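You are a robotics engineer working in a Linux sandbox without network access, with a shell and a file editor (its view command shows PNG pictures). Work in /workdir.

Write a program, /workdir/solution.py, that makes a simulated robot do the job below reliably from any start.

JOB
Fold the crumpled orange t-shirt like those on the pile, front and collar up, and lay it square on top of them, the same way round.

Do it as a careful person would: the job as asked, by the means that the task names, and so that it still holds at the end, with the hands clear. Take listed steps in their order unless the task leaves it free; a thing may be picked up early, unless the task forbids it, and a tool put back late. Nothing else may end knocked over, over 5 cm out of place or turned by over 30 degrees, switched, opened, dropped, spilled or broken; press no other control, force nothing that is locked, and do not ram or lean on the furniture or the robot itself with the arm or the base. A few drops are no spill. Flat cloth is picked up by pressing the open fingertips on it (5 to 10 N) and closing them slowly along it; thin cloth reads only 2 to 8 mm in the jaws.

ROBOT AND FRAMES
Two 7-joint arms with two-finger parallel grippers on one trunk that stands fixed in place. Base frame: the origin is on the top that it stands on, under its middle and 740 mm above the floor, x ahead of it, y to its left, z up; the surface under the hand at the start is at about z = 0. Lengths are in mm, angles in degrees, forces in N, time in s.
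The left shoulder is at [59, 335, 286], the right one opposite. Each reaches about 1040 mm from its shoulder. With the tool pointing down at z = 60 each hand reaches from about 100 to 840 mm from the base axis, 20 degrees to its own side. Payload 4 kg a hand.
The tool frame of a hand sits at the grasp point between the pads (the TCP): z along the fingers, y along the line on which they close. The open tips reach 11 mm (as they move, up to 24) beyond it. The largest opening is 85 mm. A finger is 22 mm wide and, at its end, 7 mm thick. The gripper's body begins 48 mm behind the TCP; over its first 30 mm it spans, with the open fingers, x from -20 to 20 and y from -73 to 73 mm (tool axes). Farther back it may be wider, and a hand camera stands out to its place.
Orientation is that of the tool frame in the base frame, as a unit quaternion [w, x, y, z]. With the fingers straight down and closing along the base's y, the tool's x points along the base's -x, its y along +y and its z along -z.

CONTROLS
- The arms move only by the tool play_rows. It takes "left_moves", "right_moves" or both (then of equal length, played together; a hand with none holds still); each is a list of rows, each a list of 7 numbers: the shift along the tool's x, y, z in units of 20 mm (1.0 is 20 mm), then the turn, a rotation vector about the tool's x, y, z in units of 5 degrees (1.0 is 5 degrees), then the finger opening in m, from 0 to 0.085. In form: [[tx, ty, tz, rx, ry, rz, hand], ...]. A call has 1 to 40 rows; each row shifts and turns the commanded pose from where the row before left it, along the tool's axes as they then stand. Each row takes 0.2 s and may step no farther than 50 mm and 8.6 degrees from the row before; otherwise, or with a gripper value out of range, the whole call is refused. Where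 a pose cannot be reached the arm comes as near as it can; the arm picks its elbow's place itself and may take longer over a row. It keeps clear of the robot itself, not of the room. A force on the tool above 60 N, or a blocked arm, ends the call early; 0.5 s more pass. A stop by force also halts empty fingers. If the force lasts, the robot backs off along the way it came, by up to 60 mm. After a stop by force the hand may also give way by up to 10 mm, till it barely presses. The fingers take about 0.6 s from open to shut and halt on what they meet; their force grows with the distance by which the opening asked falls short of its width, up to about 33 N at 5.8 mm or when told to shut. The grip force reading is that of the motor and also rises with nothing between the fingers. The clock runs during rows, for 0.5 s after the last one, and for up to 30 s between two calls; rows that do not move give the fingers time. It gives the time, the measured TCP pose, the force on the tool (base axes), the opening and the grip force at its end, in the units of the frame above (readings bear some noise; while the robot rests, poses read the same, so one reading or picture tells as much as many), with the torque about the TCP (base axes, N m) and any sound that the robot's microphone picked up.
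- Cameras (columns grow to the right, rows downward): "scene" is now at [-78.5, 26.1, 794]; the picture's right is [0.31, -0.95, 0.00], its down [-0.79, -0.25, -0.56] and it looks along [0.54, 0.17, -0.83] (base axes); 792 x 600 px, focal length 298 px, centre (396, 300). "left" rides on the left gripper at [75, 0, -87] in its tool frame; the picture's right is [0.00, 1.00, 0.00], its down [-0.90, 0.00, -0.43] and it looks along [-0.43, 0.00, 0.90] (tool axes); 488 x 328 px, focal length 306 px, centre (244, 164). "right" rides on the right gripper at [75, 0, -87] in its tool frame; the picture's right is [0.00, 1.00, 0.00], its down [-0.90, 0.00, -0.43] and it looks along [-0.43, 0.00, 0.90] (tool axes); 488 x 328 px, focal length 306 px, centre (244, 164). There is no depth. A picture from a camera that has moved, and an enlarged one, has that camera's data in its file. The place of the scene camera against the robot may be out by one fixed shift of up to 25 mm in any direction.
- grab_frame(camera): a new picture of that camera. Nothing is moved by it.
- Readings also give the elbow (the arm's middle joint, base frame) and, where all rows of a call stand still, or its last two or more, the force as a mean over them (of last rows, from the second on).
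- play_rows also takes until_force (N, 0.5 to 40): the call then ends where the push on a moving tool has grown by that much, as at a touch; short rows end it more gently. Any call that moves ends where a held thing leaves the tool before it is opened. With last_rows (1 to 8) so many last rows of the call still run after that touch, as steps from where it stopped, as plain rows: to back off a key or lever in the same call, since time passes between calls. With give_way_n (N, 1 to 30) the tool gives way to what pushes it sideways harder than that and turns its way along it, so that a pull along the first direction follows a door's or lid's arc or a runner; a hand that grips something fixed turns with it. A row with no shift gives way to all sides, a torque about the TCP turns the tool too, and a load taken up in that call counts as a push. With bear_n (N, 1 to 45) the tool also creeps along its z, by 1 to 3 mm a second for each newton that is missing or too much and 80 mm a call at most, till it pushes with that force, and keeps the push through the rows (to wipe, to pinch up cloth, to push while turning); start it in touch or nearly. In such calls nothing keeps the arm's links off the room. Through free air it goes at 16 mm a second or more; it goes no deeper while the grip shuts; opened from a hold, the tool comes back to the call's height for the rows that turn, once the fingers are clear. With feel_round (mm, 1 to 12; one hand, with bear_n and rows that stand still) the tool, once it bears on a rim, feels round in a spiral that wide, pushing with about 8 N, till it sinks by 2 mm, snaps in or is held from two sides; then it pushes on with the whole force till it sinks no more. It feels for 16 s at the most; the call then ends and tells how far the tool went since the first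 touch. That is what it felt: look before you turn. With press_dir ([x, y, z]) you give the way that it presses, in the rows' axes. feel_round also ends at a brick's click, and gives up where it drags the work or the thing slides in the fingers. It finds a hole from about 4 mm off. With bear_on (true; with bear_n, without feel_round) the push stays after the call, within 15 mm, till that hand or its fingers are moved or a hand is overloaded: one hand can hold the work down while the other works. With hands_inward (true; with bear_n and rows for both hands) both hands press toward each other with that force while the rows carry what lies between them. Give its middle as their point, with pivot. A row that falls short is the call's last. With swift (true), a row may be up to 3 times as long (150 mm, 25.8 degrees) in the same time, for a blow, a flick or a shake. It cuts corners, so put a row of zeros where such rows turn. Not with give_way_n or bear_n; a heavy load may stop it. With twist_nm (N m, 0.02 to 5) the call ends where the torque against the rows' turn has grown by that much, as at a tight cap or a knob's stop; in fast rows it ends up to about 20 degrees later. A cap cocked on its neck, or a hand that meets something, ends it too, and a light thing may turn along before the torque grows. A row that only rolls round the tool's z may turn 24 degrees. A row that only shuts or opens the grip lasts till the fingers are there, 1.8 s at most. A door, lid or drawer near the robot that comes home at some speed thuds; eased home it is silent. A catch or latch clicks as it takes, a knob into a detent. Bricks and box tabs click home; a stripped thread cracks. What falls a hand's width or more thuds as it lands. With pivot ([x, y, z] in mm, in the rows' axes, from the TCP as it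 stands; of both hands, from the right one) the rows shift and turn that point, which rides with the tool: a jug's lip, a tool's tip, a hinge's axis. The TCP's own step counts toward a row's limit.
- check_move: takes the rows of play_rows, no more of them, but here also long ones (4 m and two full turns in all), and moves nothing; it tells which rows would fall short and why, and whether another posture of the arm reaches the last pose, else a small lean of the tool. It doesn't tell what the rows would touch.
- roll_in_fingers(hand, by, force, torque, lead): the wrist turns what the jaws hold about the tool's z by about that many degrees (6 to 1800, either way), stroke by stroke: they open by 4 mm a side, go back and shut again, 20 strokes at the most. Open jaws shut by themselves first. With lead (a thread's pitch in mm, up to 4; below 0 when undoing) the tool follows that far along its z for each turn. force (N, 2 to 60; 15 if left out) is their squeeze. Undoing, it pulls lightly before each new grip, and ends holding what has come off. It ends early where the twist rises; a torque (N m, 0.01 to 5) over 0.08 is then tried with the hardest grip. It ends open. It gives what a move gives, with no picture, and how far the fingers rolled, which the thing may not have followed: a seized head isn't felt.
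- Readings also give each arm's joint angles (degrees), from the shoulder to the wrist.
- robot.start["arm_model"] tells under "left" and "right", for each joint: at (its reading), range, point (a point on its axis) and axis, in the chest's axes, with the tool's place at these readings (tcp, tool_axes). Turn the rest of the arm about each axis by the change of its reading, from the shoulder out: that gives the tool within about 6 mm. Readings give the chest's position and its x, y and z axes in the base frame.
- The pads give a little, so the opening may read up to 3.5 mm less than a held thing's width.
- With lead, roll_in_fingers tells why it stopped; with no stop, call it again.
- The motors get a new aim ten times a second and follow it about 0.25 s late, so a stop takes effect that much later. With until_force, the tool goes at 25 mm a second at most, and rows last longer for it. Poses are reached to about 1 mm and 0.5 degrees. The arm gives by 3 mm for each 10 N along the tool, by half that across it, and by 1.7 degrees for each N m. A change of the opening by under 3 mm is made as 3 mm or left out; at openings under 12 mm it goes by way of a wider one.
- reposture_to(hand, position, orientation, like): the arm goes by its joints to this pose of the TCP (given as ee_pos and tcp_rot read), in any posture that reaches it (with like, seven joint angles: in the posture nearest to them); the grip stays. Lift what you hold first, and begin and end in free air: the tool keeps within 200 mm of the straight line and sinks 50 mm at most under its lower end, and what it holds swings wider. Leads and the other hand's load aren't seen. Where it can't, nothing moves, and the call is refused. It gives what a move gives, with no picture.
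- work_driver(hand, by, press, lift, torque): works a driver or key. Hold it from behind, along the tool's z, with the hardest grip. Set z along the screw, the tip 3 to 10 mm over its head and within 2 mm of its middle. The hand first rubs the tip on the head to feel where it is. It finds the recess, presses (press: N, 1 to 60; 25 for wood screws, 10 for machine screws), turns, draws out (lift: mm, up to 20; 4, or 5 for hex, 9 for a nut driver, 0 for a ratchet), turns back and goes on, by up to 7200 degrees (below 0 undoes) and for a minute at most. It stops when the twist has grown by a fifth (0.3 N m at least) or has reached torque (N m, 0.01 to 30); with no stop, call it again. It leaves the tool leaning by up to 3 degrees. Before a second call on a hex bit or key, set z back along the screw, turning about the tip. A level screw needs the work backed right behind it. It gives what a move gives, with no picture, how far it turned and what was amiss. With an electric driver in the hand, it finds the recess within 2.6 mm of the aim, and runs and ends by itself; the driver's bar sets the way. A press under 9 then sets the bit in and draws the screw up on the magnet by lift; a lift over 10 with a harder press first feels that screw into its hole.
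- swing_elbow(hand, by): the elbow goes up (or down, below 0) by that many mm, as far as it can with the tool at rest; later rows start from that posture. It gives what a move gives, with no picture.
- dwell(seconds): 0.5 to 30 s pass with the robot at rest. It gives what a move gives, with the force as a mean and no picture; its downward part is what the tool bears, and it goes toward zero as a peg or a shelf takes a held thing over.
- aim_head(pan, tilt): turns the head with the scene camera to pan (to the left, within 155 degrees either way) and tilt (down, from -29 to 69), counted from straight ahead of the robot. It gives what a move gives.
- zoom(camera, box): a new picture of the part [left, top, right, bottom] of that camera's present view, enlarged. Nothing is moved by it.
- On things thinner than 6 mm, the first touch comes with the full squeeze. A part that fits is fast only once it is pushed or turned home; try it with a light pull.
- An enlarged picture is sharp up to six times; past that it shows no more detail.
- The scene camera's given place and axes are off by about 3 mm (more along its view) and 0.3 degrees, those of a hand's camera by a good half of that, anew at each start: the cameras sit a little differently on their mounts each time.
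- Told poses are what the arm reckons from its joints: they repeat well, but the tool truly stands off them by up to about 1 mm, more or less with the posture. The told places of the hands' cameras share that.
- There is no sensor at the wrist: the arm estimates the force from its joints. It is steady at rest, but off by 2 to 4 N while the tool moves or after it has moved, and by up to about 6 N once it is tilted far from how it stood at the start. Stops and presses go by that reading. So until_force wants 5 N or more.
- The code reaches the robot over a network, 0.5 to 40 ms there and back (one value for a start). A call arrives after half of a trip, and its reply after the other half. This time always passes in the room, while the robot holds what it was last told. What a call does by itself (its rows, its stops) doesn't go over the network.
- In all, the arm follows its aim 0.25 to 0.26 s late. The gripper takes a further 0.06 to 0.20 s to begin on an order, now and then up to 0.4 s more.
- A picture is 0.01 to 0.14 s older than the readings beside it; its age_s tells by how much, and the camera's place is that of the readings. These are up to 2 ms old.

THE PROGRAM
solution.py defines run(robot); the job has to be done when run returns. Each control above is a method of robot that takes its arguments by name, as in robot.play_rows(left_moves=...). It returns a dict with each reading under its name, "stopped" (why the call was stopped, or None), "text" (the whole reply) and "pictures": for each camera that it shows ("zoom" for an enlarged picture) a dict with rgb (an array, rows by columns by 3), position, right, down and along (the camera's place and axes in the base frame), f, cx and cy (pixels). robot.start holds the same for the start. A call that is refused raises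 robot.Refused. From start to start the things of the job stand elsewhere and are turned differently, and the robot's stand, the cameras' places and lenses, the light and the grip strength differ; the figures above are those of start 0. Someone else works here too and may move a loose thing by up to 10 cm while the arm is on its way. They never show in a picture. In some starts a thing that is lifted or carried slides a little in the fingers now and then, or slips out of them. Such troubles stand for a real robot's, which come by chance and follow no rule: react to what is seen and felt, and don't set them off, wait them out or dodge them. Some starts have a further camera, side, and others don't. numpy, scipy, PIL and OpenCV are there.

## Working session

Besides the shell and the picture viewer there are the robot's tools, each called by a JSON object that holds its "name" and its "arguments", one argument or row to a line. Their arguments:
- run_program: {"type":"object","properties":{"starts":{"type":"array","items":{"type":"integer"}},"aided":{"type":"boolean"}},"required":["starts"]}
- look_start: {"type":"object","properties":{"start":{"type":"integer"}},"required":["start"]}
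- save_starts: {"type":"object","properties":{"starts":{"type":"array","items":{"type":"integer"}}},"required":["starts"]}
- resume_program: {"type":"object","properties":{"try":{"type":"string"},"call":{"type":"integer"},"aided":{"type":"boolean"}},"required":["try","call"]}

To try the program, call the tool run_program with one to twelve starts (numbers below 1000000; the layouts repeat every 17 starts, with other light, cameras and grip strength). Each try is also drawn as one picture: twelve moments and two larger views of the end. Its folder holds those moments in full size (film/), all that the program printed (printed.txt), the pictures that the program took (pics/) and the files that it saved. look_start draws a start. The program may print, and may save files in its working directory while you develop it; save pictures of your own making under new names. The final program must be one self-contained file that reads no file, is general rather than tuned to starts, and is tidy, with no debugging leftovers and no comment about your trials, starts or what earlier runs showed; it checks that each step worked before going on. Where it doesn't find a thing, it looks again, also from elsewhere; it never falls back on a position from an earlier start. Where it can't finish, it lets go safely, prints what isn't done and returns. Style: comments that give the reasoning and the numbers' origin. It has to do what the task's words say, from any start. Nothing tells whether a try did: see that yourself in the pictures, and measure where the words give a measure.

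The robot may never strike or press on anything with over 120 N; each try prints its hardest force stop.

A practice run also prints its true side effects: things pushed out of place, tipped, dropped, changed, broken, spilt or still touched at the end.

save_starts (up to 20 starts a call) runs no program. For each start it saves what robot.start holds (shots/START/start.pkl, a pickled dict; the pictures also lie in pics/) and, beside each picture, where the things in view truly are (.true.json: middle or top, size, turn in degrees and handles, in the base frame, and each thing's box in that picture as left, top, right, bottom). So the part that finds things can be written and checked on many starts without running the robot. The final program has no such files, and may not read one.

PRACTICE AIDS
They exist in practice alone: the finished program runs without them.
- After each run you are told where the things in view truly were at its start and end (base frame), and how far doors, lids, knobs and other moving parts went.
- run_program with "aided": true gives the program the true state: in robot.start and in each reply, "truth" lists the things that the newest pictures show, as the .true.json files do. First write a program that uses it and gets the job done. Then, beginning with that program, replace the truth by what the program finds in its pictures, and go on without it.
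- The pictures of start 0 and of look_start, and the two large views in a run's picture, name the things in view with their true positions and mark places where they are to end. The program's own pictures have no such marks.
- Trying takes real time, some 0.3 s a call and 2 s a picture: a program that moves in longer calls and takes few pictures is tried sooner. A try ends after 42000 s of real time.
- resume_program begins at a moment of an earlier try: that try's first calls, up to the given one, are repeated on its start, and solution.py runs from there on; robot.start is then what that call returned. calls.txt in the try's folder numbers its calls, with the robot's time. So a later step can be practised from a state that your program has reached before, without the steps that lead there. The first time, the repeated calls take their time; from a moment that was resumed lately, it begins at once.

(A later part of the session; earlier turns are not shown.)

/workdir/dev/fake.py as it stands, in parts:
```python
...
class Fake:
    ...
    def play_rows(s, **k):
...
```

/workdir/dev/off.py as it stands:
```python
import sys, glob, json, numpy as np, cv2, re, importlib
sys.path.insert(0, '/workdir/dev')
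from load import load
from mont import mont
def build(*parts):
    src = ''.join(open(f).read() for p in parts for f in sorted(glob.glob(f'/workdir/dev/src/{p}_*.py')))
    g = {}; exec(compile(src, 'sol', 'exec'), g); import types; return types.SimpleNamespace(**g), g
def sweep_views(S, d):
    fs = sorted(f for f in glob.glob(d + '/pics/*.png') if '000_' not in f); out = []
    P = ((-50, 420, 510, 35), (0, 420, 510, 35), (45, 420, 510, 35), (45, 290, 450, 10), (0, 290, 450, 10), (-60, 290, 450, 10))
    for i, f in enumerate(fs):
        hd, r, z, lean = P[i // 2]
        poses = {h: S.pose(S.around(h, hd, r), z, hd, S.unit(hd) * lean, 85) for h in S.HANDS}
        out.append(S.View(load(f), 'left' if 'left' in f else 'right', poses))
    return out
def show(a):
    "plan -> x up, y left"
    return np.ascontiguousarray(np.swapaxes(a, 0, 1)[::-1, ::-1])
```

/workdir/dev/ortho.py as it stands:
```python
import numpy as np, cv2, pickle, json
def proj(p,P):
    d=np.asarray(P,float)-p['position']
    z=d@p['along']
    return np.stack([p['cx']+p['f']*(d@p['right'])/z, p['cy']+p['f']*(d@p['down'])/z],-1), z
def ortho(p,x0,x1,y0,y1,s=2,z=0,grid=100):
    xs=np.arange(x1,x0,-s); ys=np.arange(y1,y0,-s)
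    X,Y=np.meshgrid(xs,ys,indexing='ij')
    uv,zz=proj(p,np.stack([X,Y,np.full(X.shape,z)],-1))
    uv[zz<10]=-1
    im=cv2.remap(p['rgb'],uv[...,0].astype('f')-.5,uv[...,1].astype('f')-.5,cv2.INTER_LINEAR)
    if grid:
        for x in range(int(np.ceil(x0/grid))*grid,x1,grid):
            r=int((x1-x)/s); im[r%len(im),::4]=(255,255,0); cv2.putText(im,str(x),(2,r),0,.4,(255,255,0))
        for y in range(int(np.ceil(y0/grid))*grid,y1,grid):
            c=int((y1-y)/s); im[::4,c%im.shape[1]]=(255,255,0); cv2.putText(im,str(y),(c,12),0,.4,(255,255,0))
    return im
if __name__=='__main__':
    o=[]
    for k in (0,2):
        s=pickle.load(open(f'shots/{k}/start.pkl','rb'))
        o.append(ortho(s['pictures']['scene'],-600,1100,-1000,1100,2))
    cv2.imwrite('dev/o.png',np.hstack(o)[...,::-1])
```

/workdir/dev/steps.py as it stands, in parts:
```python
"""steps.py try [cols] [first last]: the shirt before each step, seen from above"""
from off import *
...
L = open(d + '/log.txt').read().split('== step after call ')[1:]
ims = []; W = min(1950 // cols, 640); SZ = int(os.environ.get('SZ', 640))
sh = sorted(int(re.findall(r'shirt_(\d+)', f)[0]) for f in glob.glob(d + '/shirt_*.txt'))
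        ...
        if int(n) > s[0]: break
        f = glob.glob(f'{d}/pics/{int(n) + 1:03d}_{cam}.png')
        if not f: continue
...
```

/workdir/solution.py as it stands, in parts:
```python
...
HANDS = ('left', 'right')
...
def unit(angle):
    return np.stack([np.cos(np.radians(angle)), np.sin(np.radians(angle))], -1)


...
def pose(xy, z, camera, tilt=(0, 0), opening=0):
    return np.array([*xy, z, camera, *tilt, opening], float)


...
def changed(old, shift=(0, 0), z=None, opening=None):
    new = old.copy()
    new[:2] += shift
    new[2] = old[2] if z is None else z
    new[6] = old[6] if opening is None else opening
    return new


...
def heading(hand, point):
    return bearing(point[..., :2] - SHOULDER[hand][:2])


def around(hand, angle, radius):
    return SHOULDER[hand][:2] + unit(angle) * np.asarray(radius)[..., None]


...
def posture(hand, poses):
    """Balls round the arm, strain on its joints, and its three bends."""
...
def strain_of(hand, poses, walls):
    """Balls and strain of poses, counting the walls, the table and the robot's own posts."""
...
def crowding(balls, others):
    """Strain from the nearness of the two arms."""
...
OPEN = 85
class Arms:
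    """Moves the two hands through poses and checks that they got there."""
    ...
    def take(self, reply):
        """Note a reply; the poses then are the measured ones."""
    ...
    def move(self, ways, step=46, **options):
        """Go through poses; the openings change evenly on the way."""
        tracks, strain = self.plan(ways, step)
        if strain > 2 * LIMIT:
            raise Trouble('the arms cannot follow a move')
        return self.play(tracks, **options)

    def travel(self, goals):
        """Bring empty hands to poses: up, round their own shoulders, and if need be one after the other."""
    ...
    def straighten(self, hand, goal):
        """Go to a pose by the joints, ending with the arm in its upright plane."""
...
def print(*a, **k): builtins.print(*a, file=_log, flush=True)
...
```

View /workdir/dev/m.png

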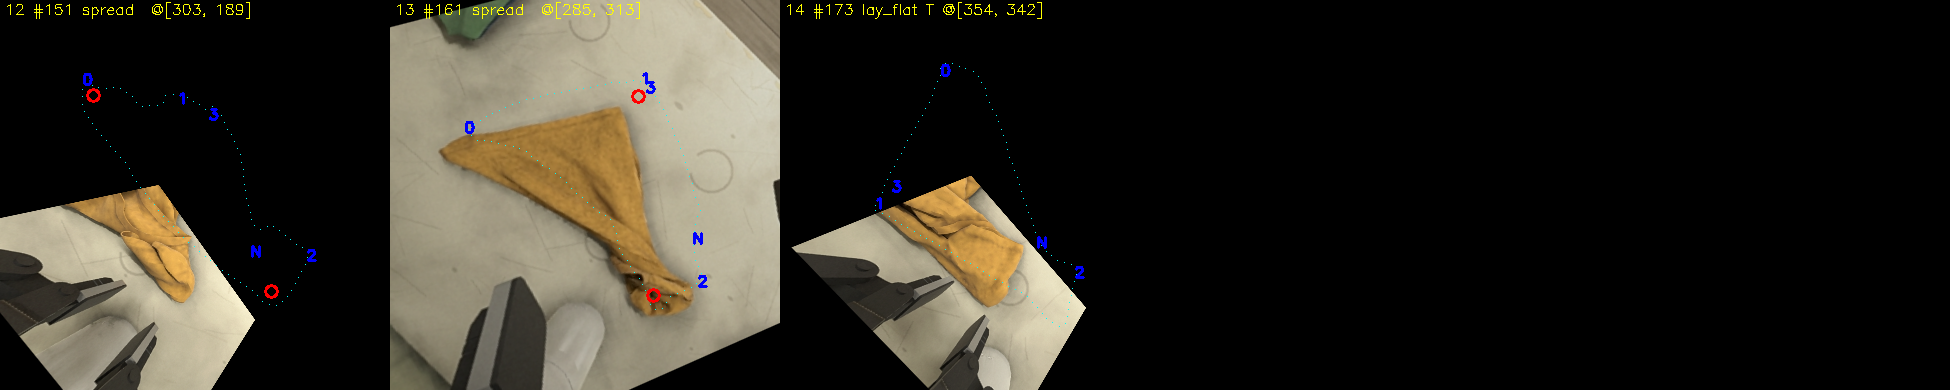

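```bash
cd /workdir/dev && ls ../runs/019_start5/pics/*.png | xargs -n1 basename | tr '\n' ' ' | cut -c1-1500; echo; grep -E "^#[0-9]+ pic" ../runs/019_start5/log.txt | cut -d' ' -f1,3 | tr '\n' ' ' | cut -c1-1200; cat ../runs/019_start5/pics/007_left.json
```

```text
000_left.png 000_right.png 000_scene.png 007_left.png 008_right.png 011_left.png 012_right.png 014_left.png 015_right.png 018_left.png 019_right.png 021_left.png 022_right.png 024_left.png 025_right.png 028_left.png 029_right.png 032_right.png 034_left.png 043_right.png 044_left.png 047_left.png 048_left.png 049_zoom.png 050_right.png 051_zoom.png 053_right.png 063_right.png 066_left.png 067_right.png 076_right.png 079_left.png 080_right.png 090_right.png 092_left.png 093_right.png 103_right.png 106_left.png 114_left.png 117_right.png 125_left.png 127_left.png 128_right.png 137_right.png 139_left.png 140_right.png 149_right.png 151_left.png 152_right.png 162_right.png 164_left.png 172_right.png 174_right.png 182_right.png 184_left.png 185_right.png 193_right.png 195_left.png 196_right.png 206_right.png 211_right.png 

#5 left #6 right #8 left #9 right #11 left #12 right #14 left #15 right #17 left #18 right #20 left #21 right #23 left #24 right #26 right #28 left #35 right #36 left #38 left #39 left #40 left #41 right #42 right #44 right #51 right #53 left #54 right #61 right #63 left #64 right #72 right #74 left #75 right #83 right #85 left #92 left #94 right #101 left #103 left #104 right #111 right #113 left #114 right #122 right #124 left #125 right #133 right #135 left #142 right #144 right #151 right #153 left #154 right #161 right #163 left #164 right #173 right #177 right 
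{"position": [330.2, 4.9, 633.0], "right": [-0.7686, -0.6397, -0.0013], "down": [-0.6309, 0.7582, -0.1646], "along": [0.1063, -0.1257, -0.9864], "f": 306.4, "cx": 244.0, "cy": 164.0, "age_s": 0.093}
```

```bash
cd /workdir/dev && python3 - <<'EOF'
s = open('steps.py').read()
s = s.replace("ims = []; W", "files = sorted(f for f in glob.glob(d + '/pics/*.png') if '/000_' not in f); pic = dict(zip(map(int, re.findall(r'(?m)^#(\\d+) pic', open(d + '/log.txt').read())), files))\nims = []; W")
s = s.replace("f = glob.glob(f'{d}/pics/{int(n) + 1:03d}_{cam}.png')", "f = [pic[int(n)]] if int(n) in pic else []")
open('steps.py', 'w').write(s)
EOF
python3 steps.py 019_start5 5
```

```text
(no output)
```

View /workdir/dev/m.png

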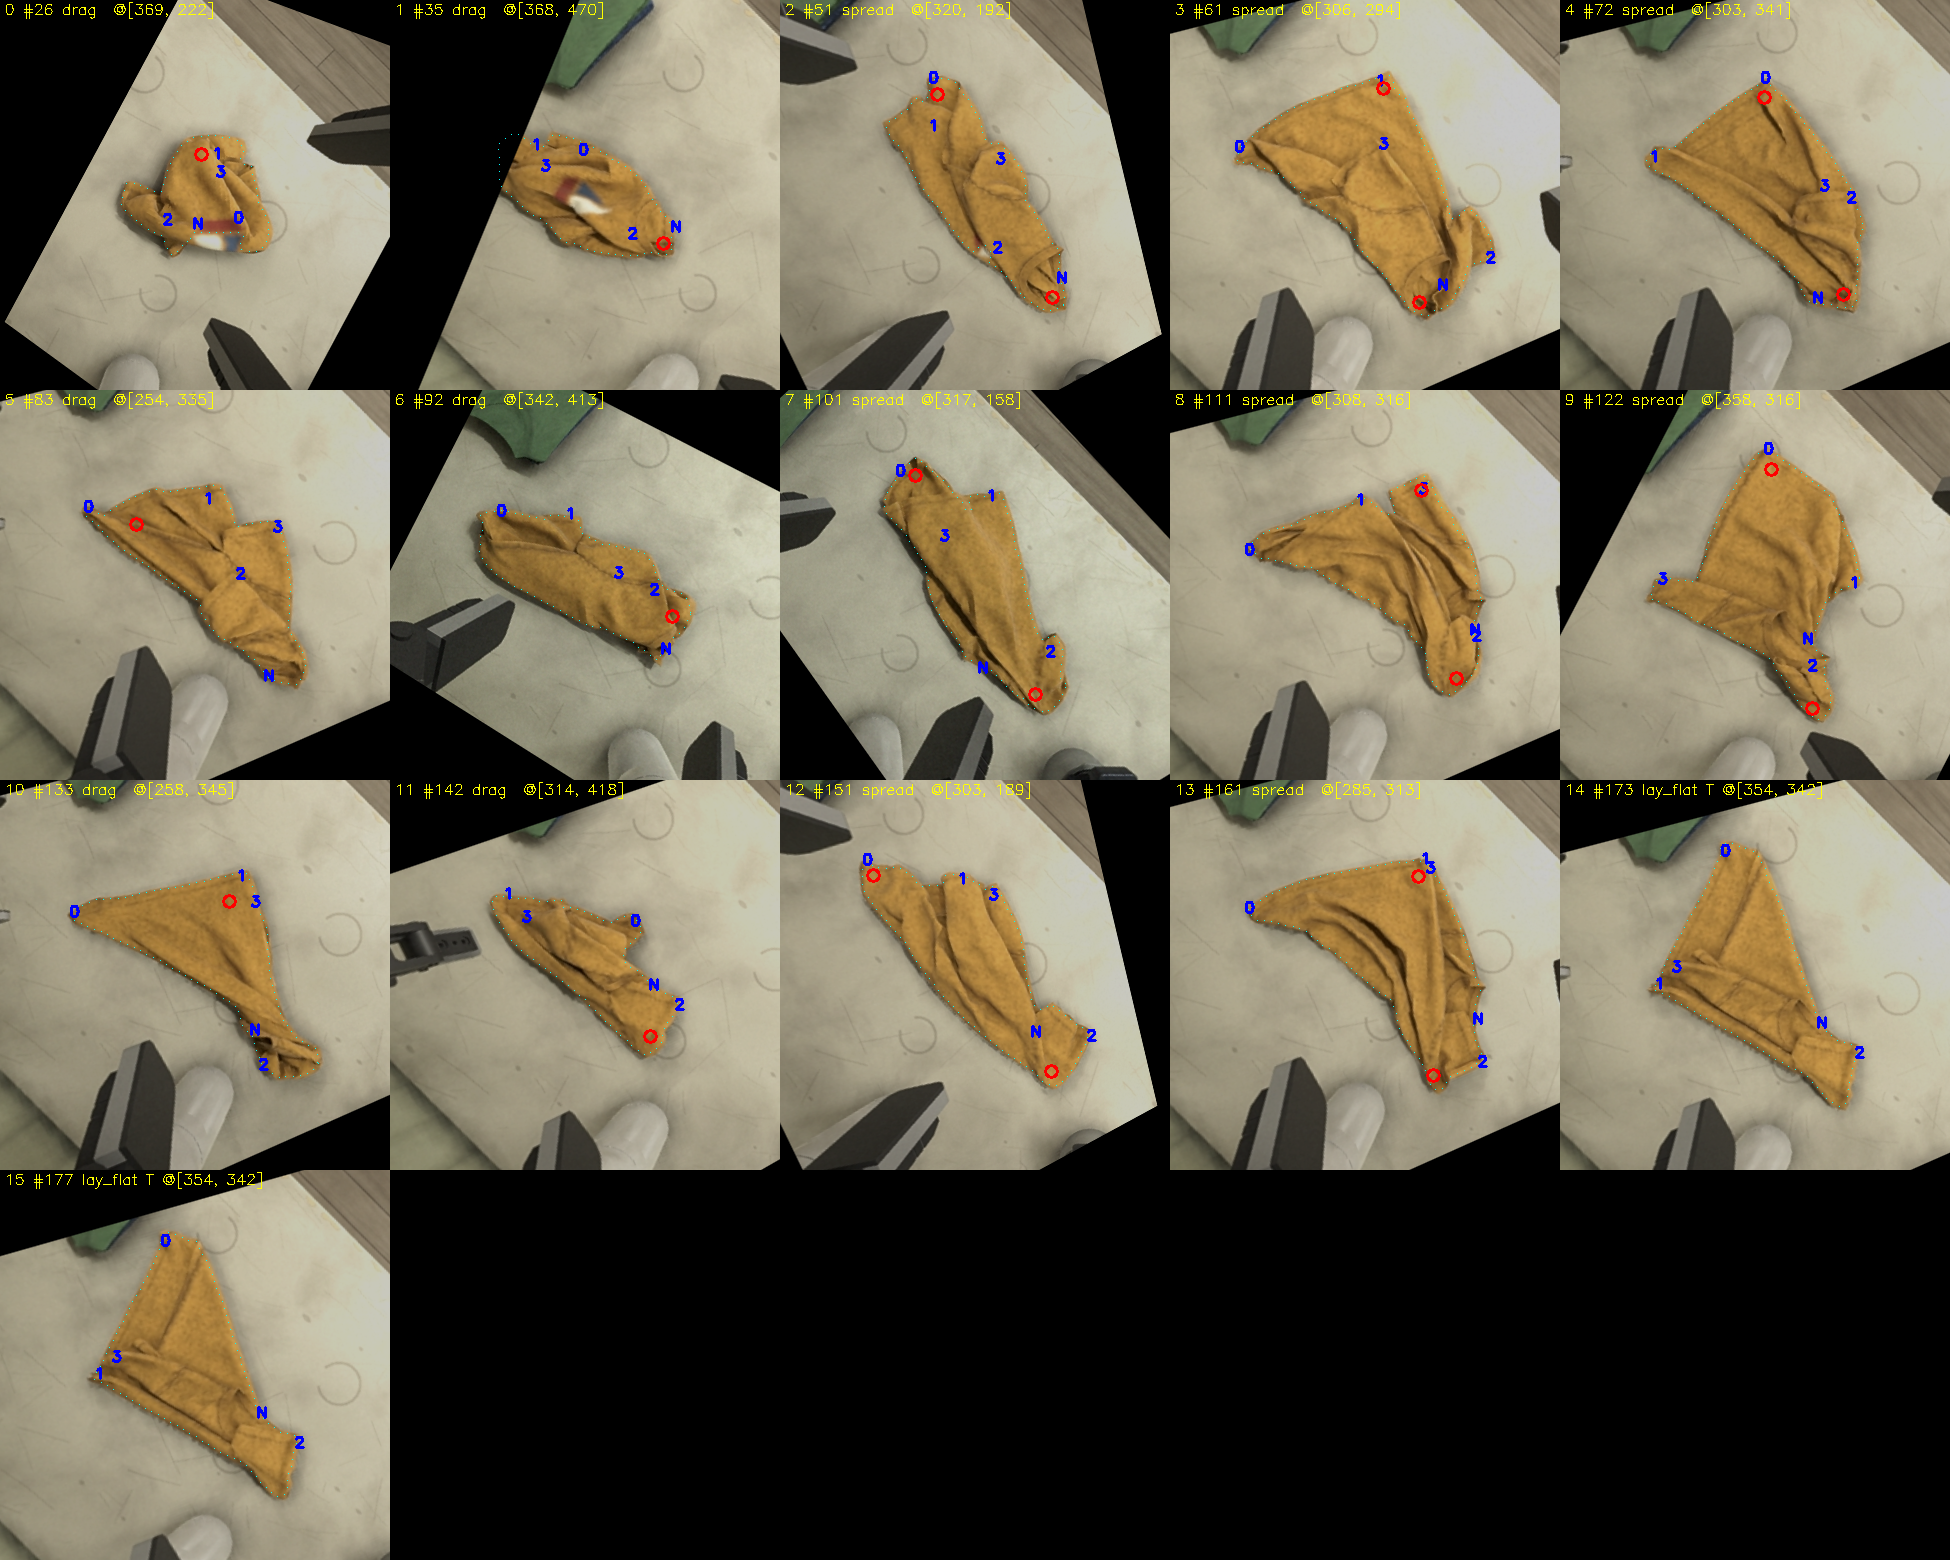

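```bash
cd /workdir/dev && python3 steps.py 019_start3 5 && cp m.png m0.png && python3 steps.py 019_start6 5 && cp m.png m1.png && python3 steps.py 019_start2 5 && cp m.png m2.png
```

```text
(no output)
```

View /workdir/dev/m0.png

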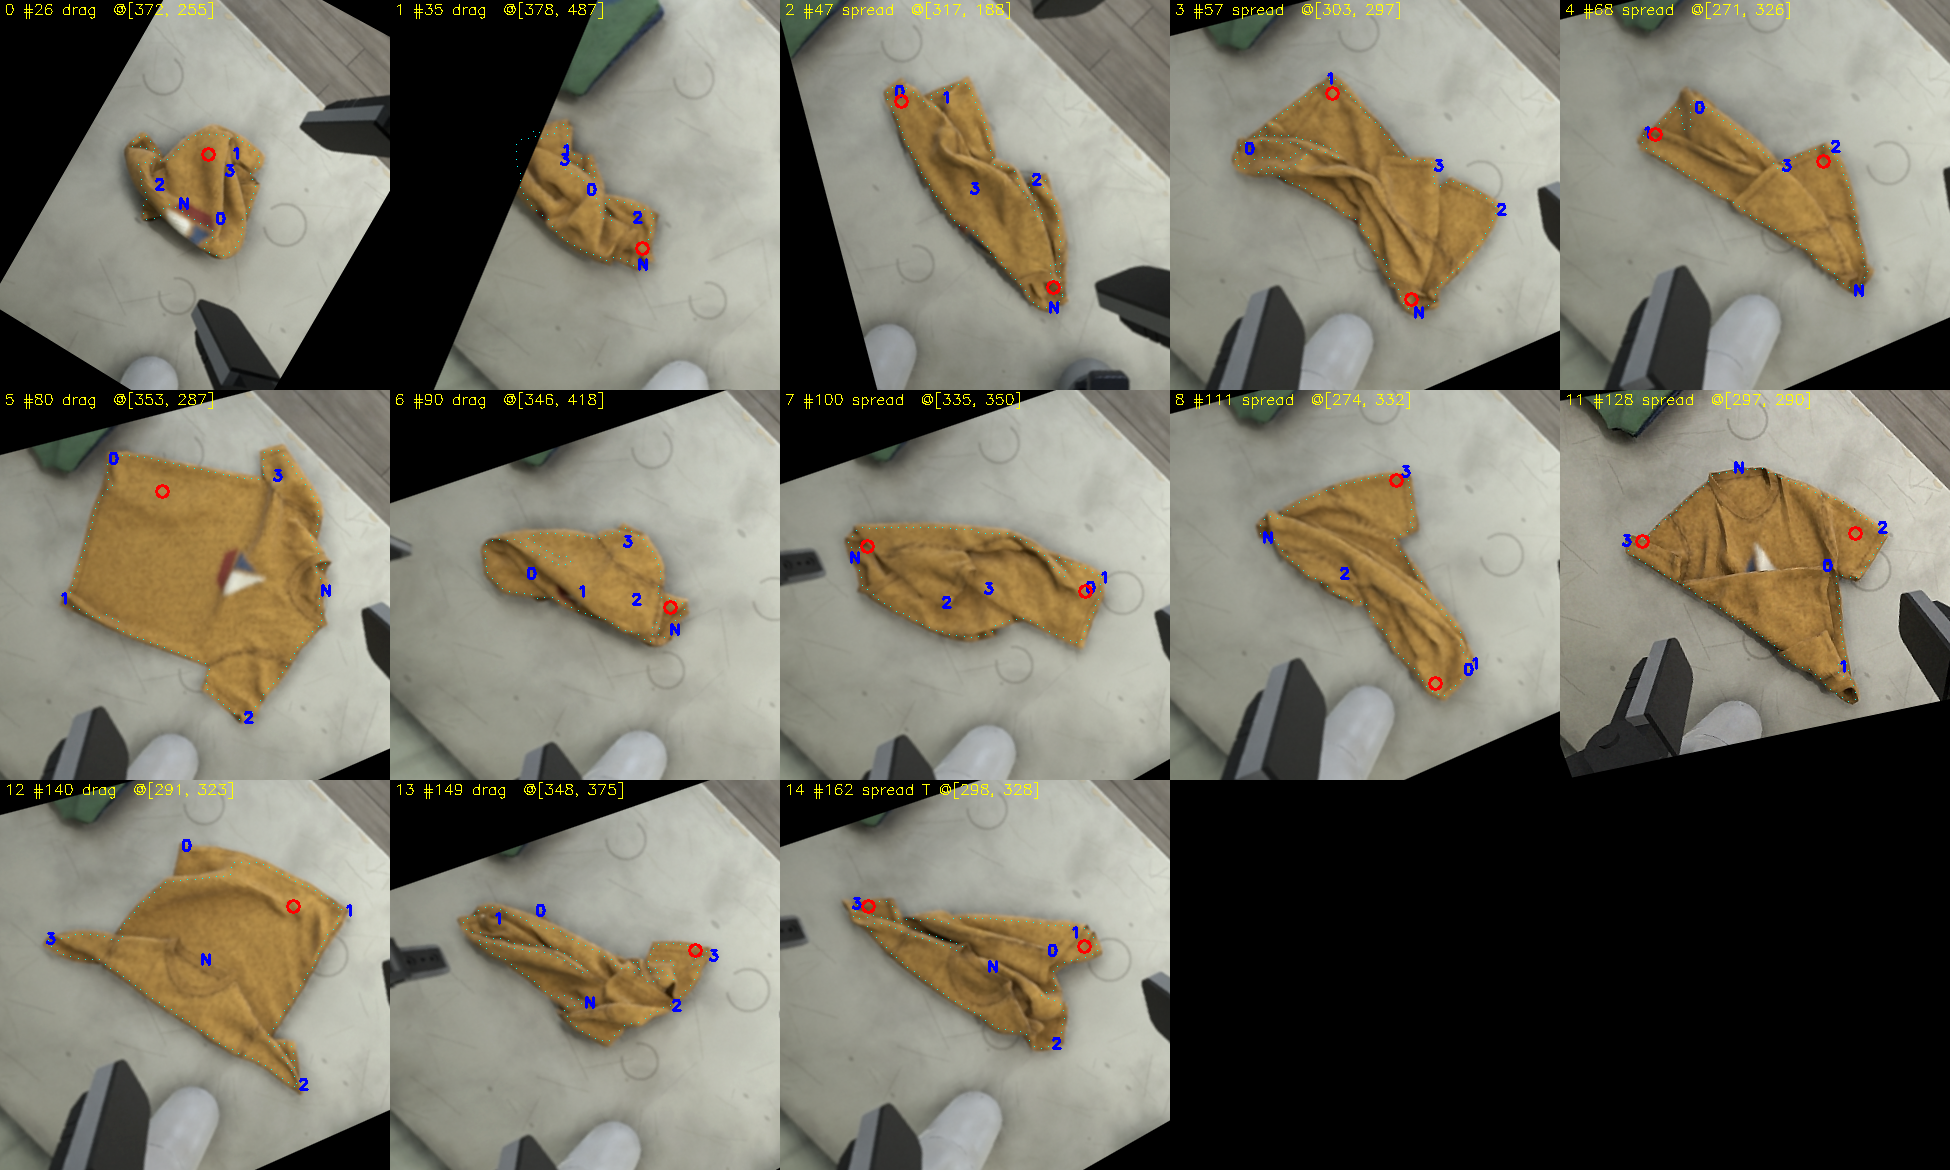

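View /workdir/dev/m1.png

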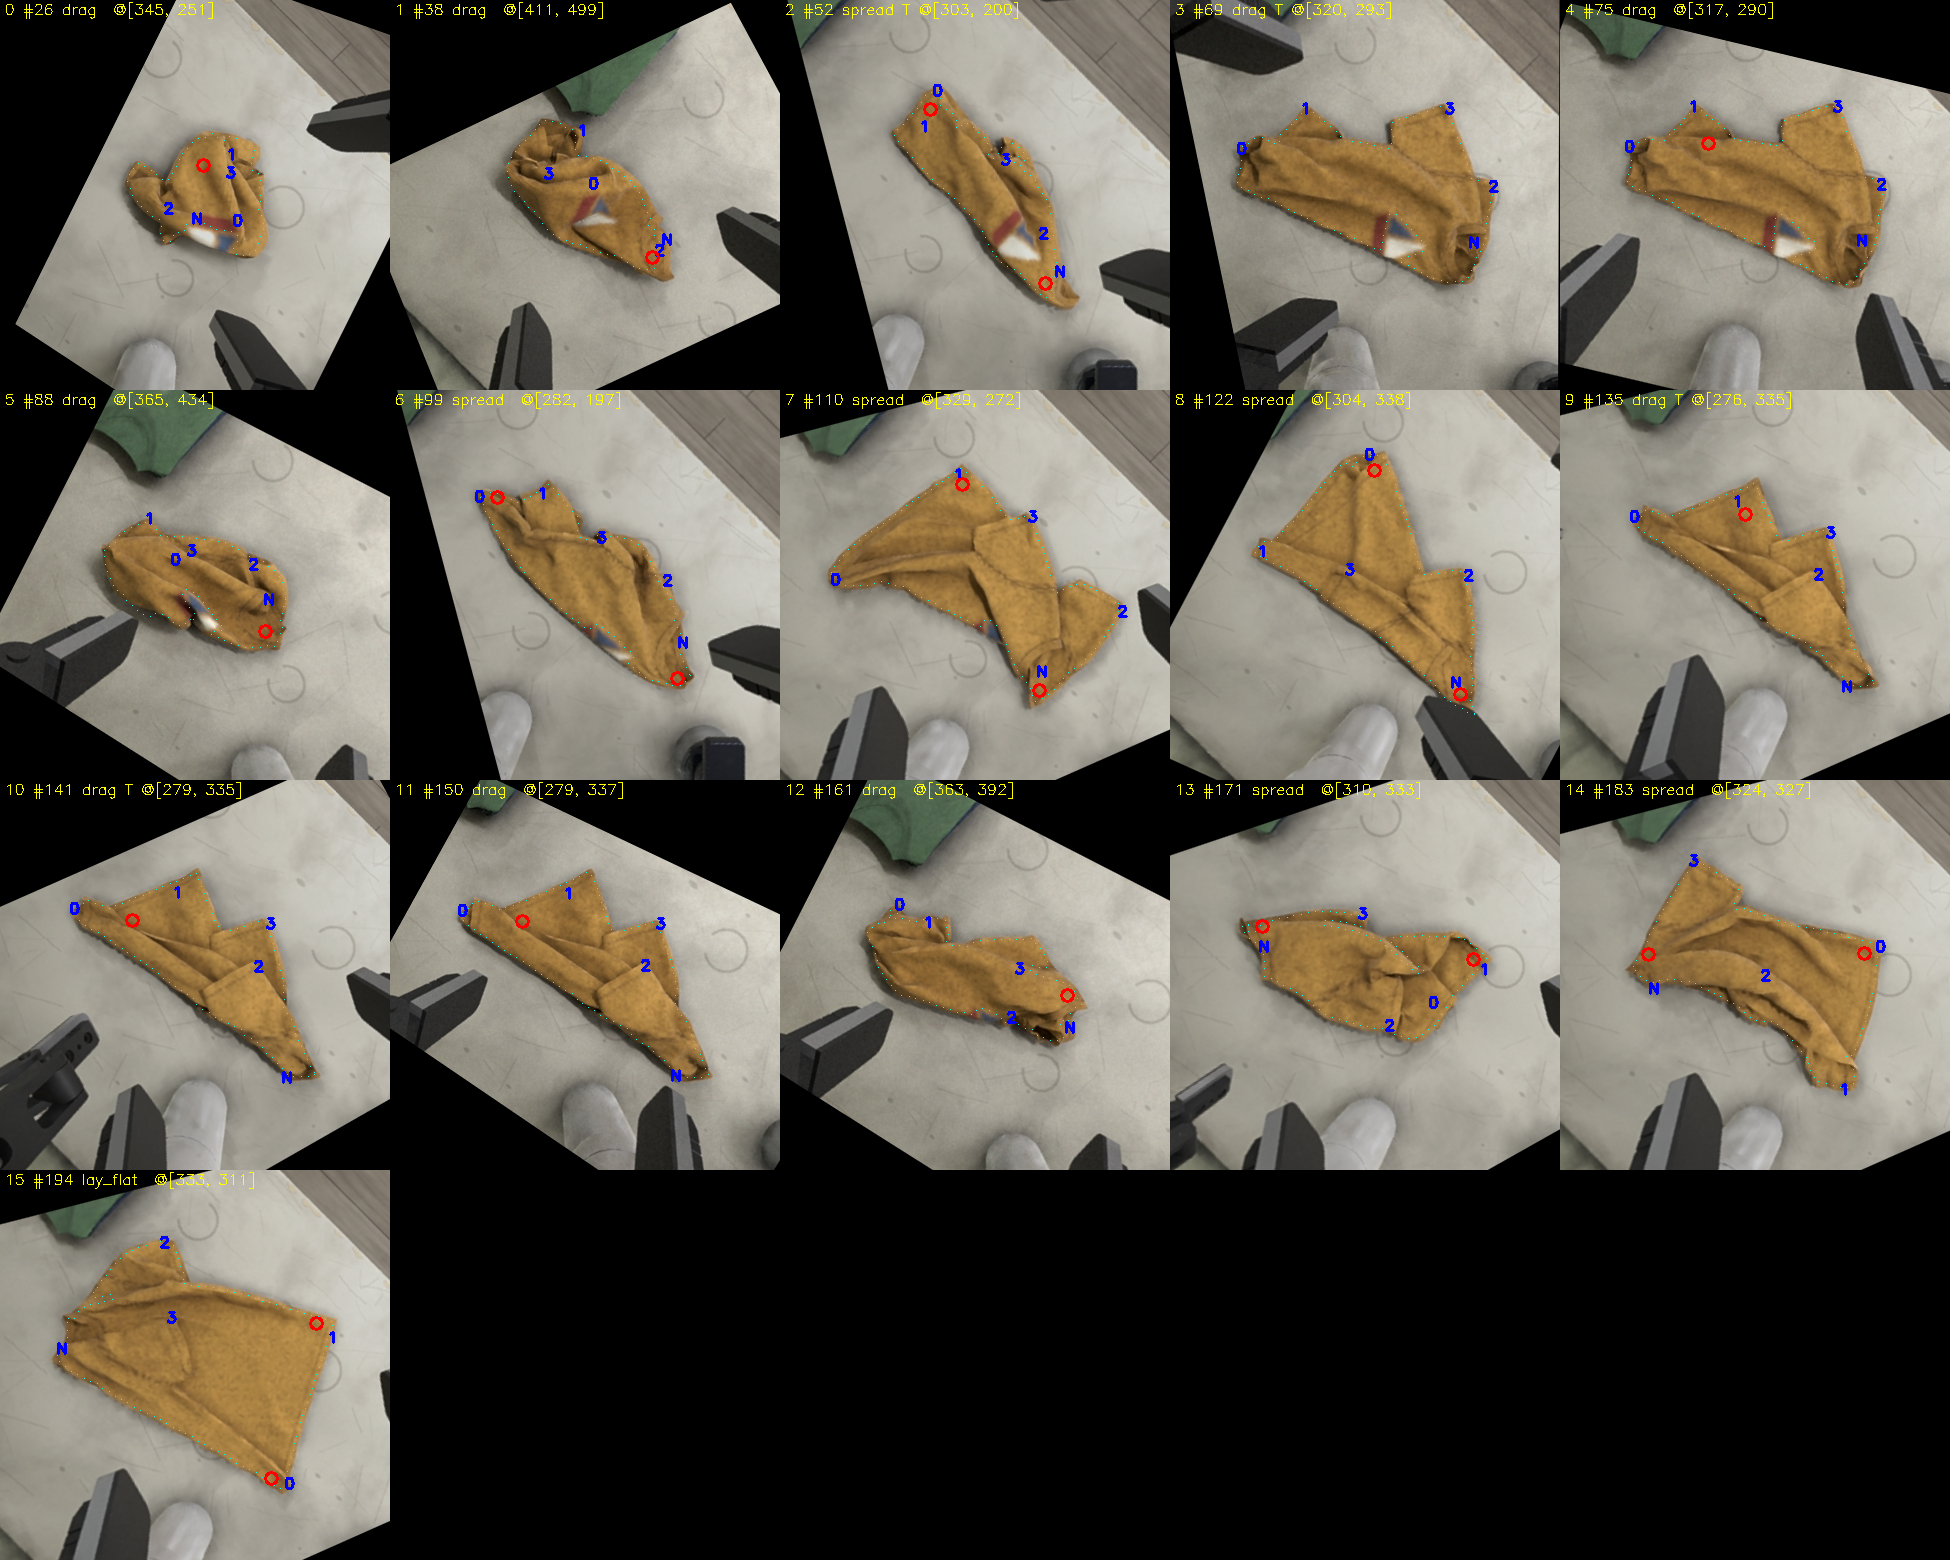

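View /workdir/dev/m2.png

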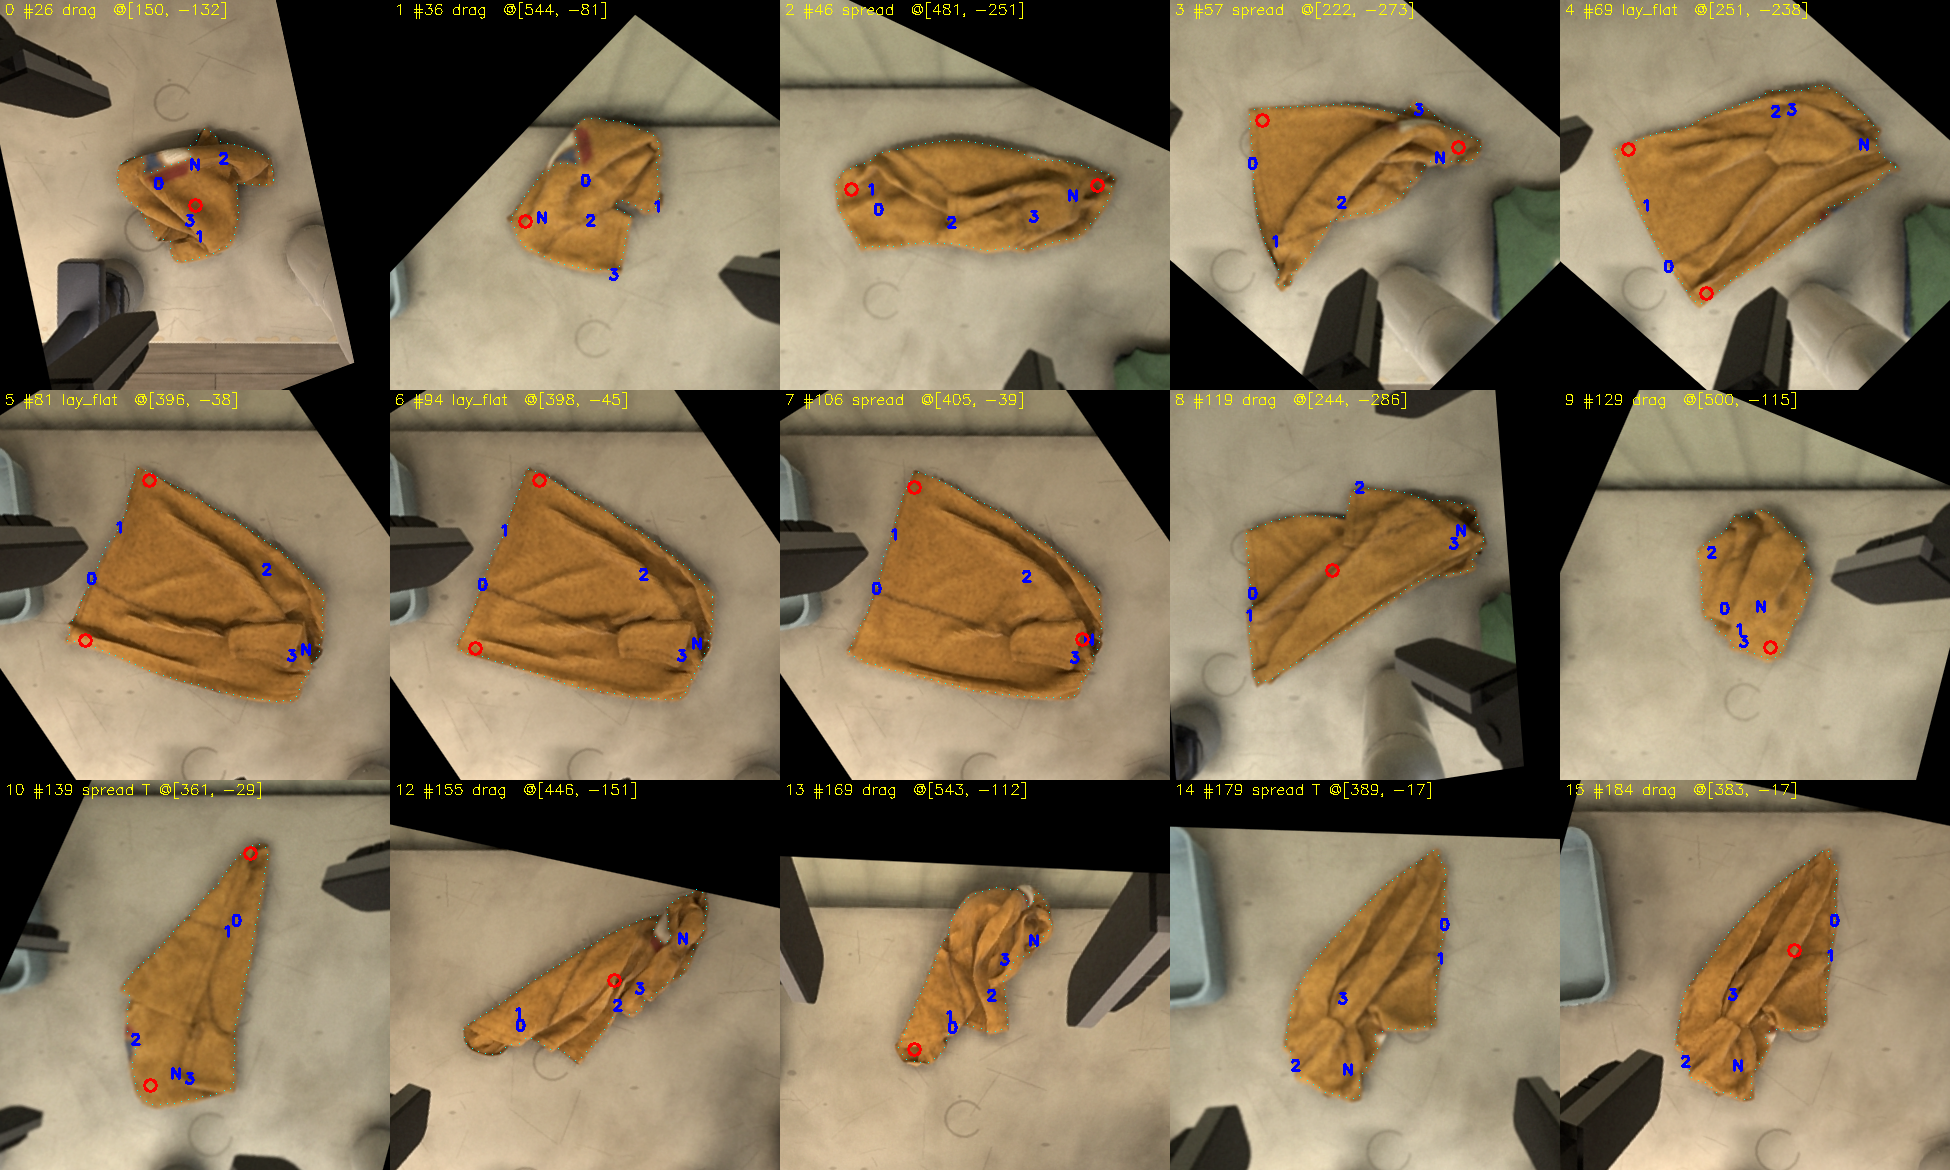

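```bash
cd /workdir && cat > dev/e12.py <<'EOF'

import pickle
def run(robot):
    calls = []
    class Spy:
        start = robot.start; Refused = robot.Refused
        def __getattr__(s, n):
            def f(**k):
                r = getattr(robot, n)(**k); calls.append((n, k, {a: b for a, b in r.items() if a not in ('pictures', 'truth')})); pickle.dump(calls, open('calls.pkl', 'wb')); return r
            return f
    R = Spy(); arms = Arms(R); arms.walls = [(unit(0), 600), (unit(-90), 850)]
    rng = np.random.default_rng(int(abs(robot.start['left_ee_pos'][0]) * 10))
    arms.move({h: [changed(p, around(h, heading(h, p), 330) - p[:2], z=330)] for h, p in arms.pose.items()})
    for hand in HANDS:
        a = np.clip(heading(hand, arms.pose[hand]), -25, 25); arms.straighten(hand, pose(around(hand, a, 370), 440, a, unit(a) * 25, OPEN))
    n = 0
    while n < 24:
        goals = {}
        for h in HANDS:
            a = rng.uniform(-80, 80); goals[h] = pose(around(h, a, rng.uniform(230, 520)), rng.uniform(130, 480), a + rng.uniform(-120, 120), rng.uniform(-20, 20, 2), OPEN)
        fits = [strain_of(h, goals[h], arms.walls) for h in HANDS]
        if max(fits[0][1], fits[1][1], crowding(fits[0][0], fits[1][0])) > 1 or min(posture(h, goals[h])[2][0] for h in HANDS) < (5 if n < 16 else -15): continue
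        n += 1
        try: arms.travel(goals)
        except Trouble as t: print(n, t)
        if n % 6 == 2: arms.take(R.play_rows(left_moves=[[0, 0, 0, 0, 0, 0, .085]] * 5, right_moves=[[0, 0, 0, 0, 0, 0, .085]] * 5))
        if n % 3 == 0:
            for h in HANDS:
                try: arms.take(R.swing_elbow(hand=h, by=100))
                except R.Refused as e: print(e)
    for n, k, r in calls:
        print(n, len(k.get('left_moves', [])), k.get('hand', ''), r['t'], r['stopped'], [round(x) for x in r['left_joint angles']], [round(x) for x in r['right_joint angles']], r['text'][:150].replace('\n', ' ') if n == 'swing_elbow' else '')
EOF
cat dev/src/[a-c]_*.py dev/e12.py > solution.py
```

```text
(no output)
```

{"name": "run_program", "arguments": {
  "starts": [2,9],
  "aided": true
}}

```text
start 2: the program ran to its end; ended at 167 s after 48 calls; force stops 0; side effects: none; picture: runs/020_start2/film.png
truly, at the start (base frame, mm): small t-shirt middle [160.0, -136.0, 24.0], its own corners (two of the hem, then the upper outer ends) [[168.0, -70.0, 1.0], [81.0, -137.0, 1.0], [210.0, -177.0, 1.0], [107.0, -122.0, 11.0]], the middle of its top edge [200.0, -129.0, 2.0], 22% lying open
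truly, at the end (base frame, mm): small t-shirt middle [160.0, -136.0, 24.0], its own corners (two of the hem, then the upper outer ends) [[168.0, -70.0, 1.0], [81.0, -137.0, 1.0], [210.0, -177.0, 1.0], [107.0, -122.0, 11.0]], the middle of its top edge [200.0, -129.0, 2.0], 22% lying open; folded small t-shirt middle [129.0, -555.0, 31.0], turned -89.0 degrees; folded small t-shirt middle [128.0, -563.0, 10.0], turned -91.0 degrees
.098, 0.921, 0.377, 0.024] left_contact_force: [-1.2, -1.0, -1.1] left_ft_torque: [0.08, -
play_rows 18  118.2 None [-50, 26, 56, 73, -29, 112, -78] [54, 26, -23, 106, 24, 60, 8] 
play_rows 12  121.2 None [-21, 6, 33, 123, -16, 53, -25] [24, -13, 0, 124, 4, 59, -16] 
play_rows 15  124.7 None [36, 17, -8, 110, 34, 56, -39] [14, 22, 3, 106, 13, 61, 73] 
swing_elbow 0 left 125.5 None [35, 17, -8, 110, 34, 56, -39] [14, 22, 3, 106, 13, 61, 73] t: 125.5 left_ee_pos: [431.8, 171.5, 221.6] left_tcp_rot: [-0.177, 0.955, -0.2, 0.128] left_contact_force: [-0.6, 0.8, 0.8] left_ft_torque: [-0.29, -0
swing_elbow 0 right 126.3 None [35, 17, -8, 110, 34, 56, -39] [14, 22, 3, 106, 13, 61, 73] t: 126.3 left_ee_pos: [431.7, 171.6, 221.5] left_tcp_rot: [-0.177, 0.955, -0.2, 0.127] left_contact_force: [-0.6, 0.8, 0.8] left_ft_torque: [-0.28, -0
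play_rows 25  132.2 None [-34, 6, 34, 96, 8, 102, 63] [34, -6, 11, 89, 25, 89, -123] 
play_rows 13  136.1 None [24, 3, -24, 98, 18, 73, -54] [-25, 30, 54, 76, -44, 92, -65] 
play_rows 5  138.4 None [25, 3, -24, 98, 18, 73, -54] [-25, 30, 54, 76, -44, 92, -65] 
play_rows 23  143.5 None [20, -4, -20, 95, -20, 83, 136] [8, 8, 38, 136, -33, 46, -27] 
swing_elbow 0 left 144.3 None [20, -4, -20, 95, -19, 83, 135] [8, 8, 38, 136, -33, 46, -27] t: 144.3 left_ee_pos: [230.3, 45.0, 403.5] left_tcp_rot: [-0.069, -0.05, 0.985, -0.148] left_contact_force: [0.0, -0.1, -1.0] left_ft_torque: [0.01, 0
swing_elbow 0 right 145.2 None [20, -4, -20, 95, -19, 83, 135] [8, 8, 38, 136, -33, 46, -27] t: 145.2 left_ee_pos: [230.3, 45.1, 403.5] left_tcp_rot: [-0.069, -0.05, 0.985, -0.148] left_contact_force: [0.0, -0.2, -1.0] left_ft_torque: [0.04, 0
play_rows 40  153.7 None [-17, 30, 50, 75, -19, 98, -79] [1, 0, 46, 113, -8, 75, -35] 
play_rows 3  154.9 None [-20, 34, 58, 74, -22, 98, -93] [0, 0, 46, 111, -7, 77, -34] 
play_rows 19  160.0 None [-14, 11, 38, 107, 8, 66, -14] [79, 26, -9, 106, 15, 50, -30] 
play_rows 21  165.5 None [-29, 28, 13, 74, 9, 78, 86] [-5, 11, 34, 104, 13, 58, 25] 
swing_elbow 0 left 166.3 None [-29, 28, 13, 74, 9, 78, 86] [-5, 11, 34, 104, 13, 58, 25] t: 166.3 left_ee_pos: [420.8, 696.3, 297.0] left_tcp_rot: [-0.069, 0.908, -0.398, -0.111] left_contact_force: [0.0, 1.0, -0.8] left_ft_torque: [-0.1, 
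swing_elbow 0 right 167.2 None [-29, 28, 13, 74, 9, 78, 86] [-5, 11, 34, 104, 13, 58, 25] t: 167.2 left_ee_pos: [420.8, 696.3, 297.0] left_tcp_rot: [-0.069, 0.908, -0.398, -0.111] left_contact_force: [0.2, 1.2, -0.8] left_ft_torque: [-0.13,

start 9: the program ran to its end; ended at 165 s after 47 calls; force stops 0; side effects: none; picture: runs/020_start9/film.png
truly, at the start (base frame, mm): small t-shirt middle [139.0, -98.0, 24.0], its own corners (two of the hem, then the upper outer ends) [[134.0, -32.0, 1.0], [62.0, -115.0, 1.0], [197.0, -128.0, 1.0], [85.0, -96.0, 11.0]], the middle of its top edge [177.0, -83.0, 2.0], 22% lying open
truly, at the end (base frame, mm): small t-shirt middle [139.0, -98.0, 24.0], its own corners (two of the hem, then the upper outer ends) [[134.0, -32.0, 1.0], [62.0, -115.0, 1.0], [197.0, -128.0, 1.0], [85.0, -96.0, 11.0]], the middle of its top edge [177.0, -83.0, 2.0], 22% lying open; folded small t-shirt middle [79.0, -505.0, 31.0], turned -89.0 degrees; folded small t-shirt middle [78.0, -513.0, 10.0], turned -91.0 degrees
17, 114, 11, 54, -93] t: 117.8 left_ee_pos: [287.5, 610.1, 343.8] left_tcp_rot: [-0.063, 0.647, 0.76, 0.004] left_contact_force: [0.9, -0.1, 0.4] left_ft_torque: [-0.14, 0.
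play_rows 14  121.9 None [-69, 17, -13, 72, -15, 98, 56] [59, 22, 24, 108, 17, 48, -141] 
play_rows 7  124.6 None [-55, -16, -35, 128, -17, 49, 57] [49, -8, 29, 93, -8, 73, -80] 
play_rows 24  130.8 None [-65, 5, -26, 106, 23, 76, 35] [74, 6, 16, 124, 10, 52, 59] 
swing_elbow 0 left 131.6 None [-65, 5, -26, 106, 23, 76, 35] [74, 6, 16, 124, 10, 52, 59] t: 131.6 left_ee_pos: [218.2, 607.6, 307.0] left_tcp_rot: [-0.104, 0.983, -0.027, -0.148] left_contact_force: [1.4, 0.6, 0.5] left_ft_torque: [-0.17, 
swing_elbow 0 right 132.4 None [-65, 5, -26, 106, 23, 76, 35] [74, 6, 16, 124, 10, 52, 59] t: 132.4 left_ee_pos: [218.2, 607.6, 307.0] left_tcp_rot: [-0.104, 0.983, -0.027, -0.148] left_contact_force: [1.5, 0.6, 0.6] left_ft_torque: [-0.16, 
play_rows 11  136.0 None [-64, 21, -53, 94, 10, 61, 89] [72, 2, 15, 85, -17, 93, -7] 
play_rows 24  142.1 None [-98, 13, -8, 105, -16, 70, -11] [76, 6, 12, 96, 14, 77, 80] 
play_rows 5  143.6 None [-98, 13, -8, 105, -16, 70, -11] [76, 6, 12, 96, 14, 77, 80] 
play_rows 22  148.9 None [-10, 9, -76, 72, -1, 104, -81] [71, 9, 31, 100, -9, 90, -65] 
swing_elbow 0 left 149.7 None [-10, 9, -76, 72, -1, 104, -81] [71, 9, 31, 100, -9, 90, -65] t: 149.7 left_ee_pos: [203.1, 42.5, 485.4] left_tcp_rot: [0.047, 0.988, 0.128, -0.077] left_contact_force: [-0.1, 0.6, 1.8] left_ft_torque: [-0.05, -0
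swing_elbow 0 right 150.6 None [-10, 9, -76, 72, -1, 104, -81] [71, 9, 31, 100, -9, 90, -65] t: 150.6 left_ee_pos: [203.1, 42.5, 485.4] left_tcp_rot: [0.047, 0.988, 0.128, -0.077] left_contact_force: [-0.1, 0.6, 1.8] left_ft_torque: [-0.04, -0
play_rows 19  155.0 None [-66, 10, -15, 82, 9, 74, 34] [48, -6, 49, 111, 10, 78, -2] 
play_rows 6  156.7 None [-85, 12, -5, 69, -18, 100, 38] [60, 11, 33, 118, 7, 70, 16] 
play_rows 21  162.3 None [14, 13, -53, 104, 28, 46, -15] [34, -23, 84, 97, 21, 66, 52] 
swing_elbow 0 left 163.8 None [30, 10, -32, 104, 19, 44, -7] [34, -23, 84, 97, 21, 66, 52] t: 163.8 left_ee_pos: [343.9, -58.3, 305.6] left_tcp_rot: [0.043, 0.822, -0.521, 0.226] left_contact_force: [-0.5, 1.3, 3.2] left_ft_torque: [-0.11, 0
swing_elbow 0 right 165.4 None [30, 10, -32, 104, 19, 44, -7] [34, -10, 100, 97, 0, 63, 72] t: 165.4 left_ee_pos: [343.9, -58.3, 305.5] left_tcp_rot: [0.043, 0.822, -0.521, 0.226] left_contact_force: [-0.5, 1.4, 3.2] left_ft_torque: [-0.12, 0
```

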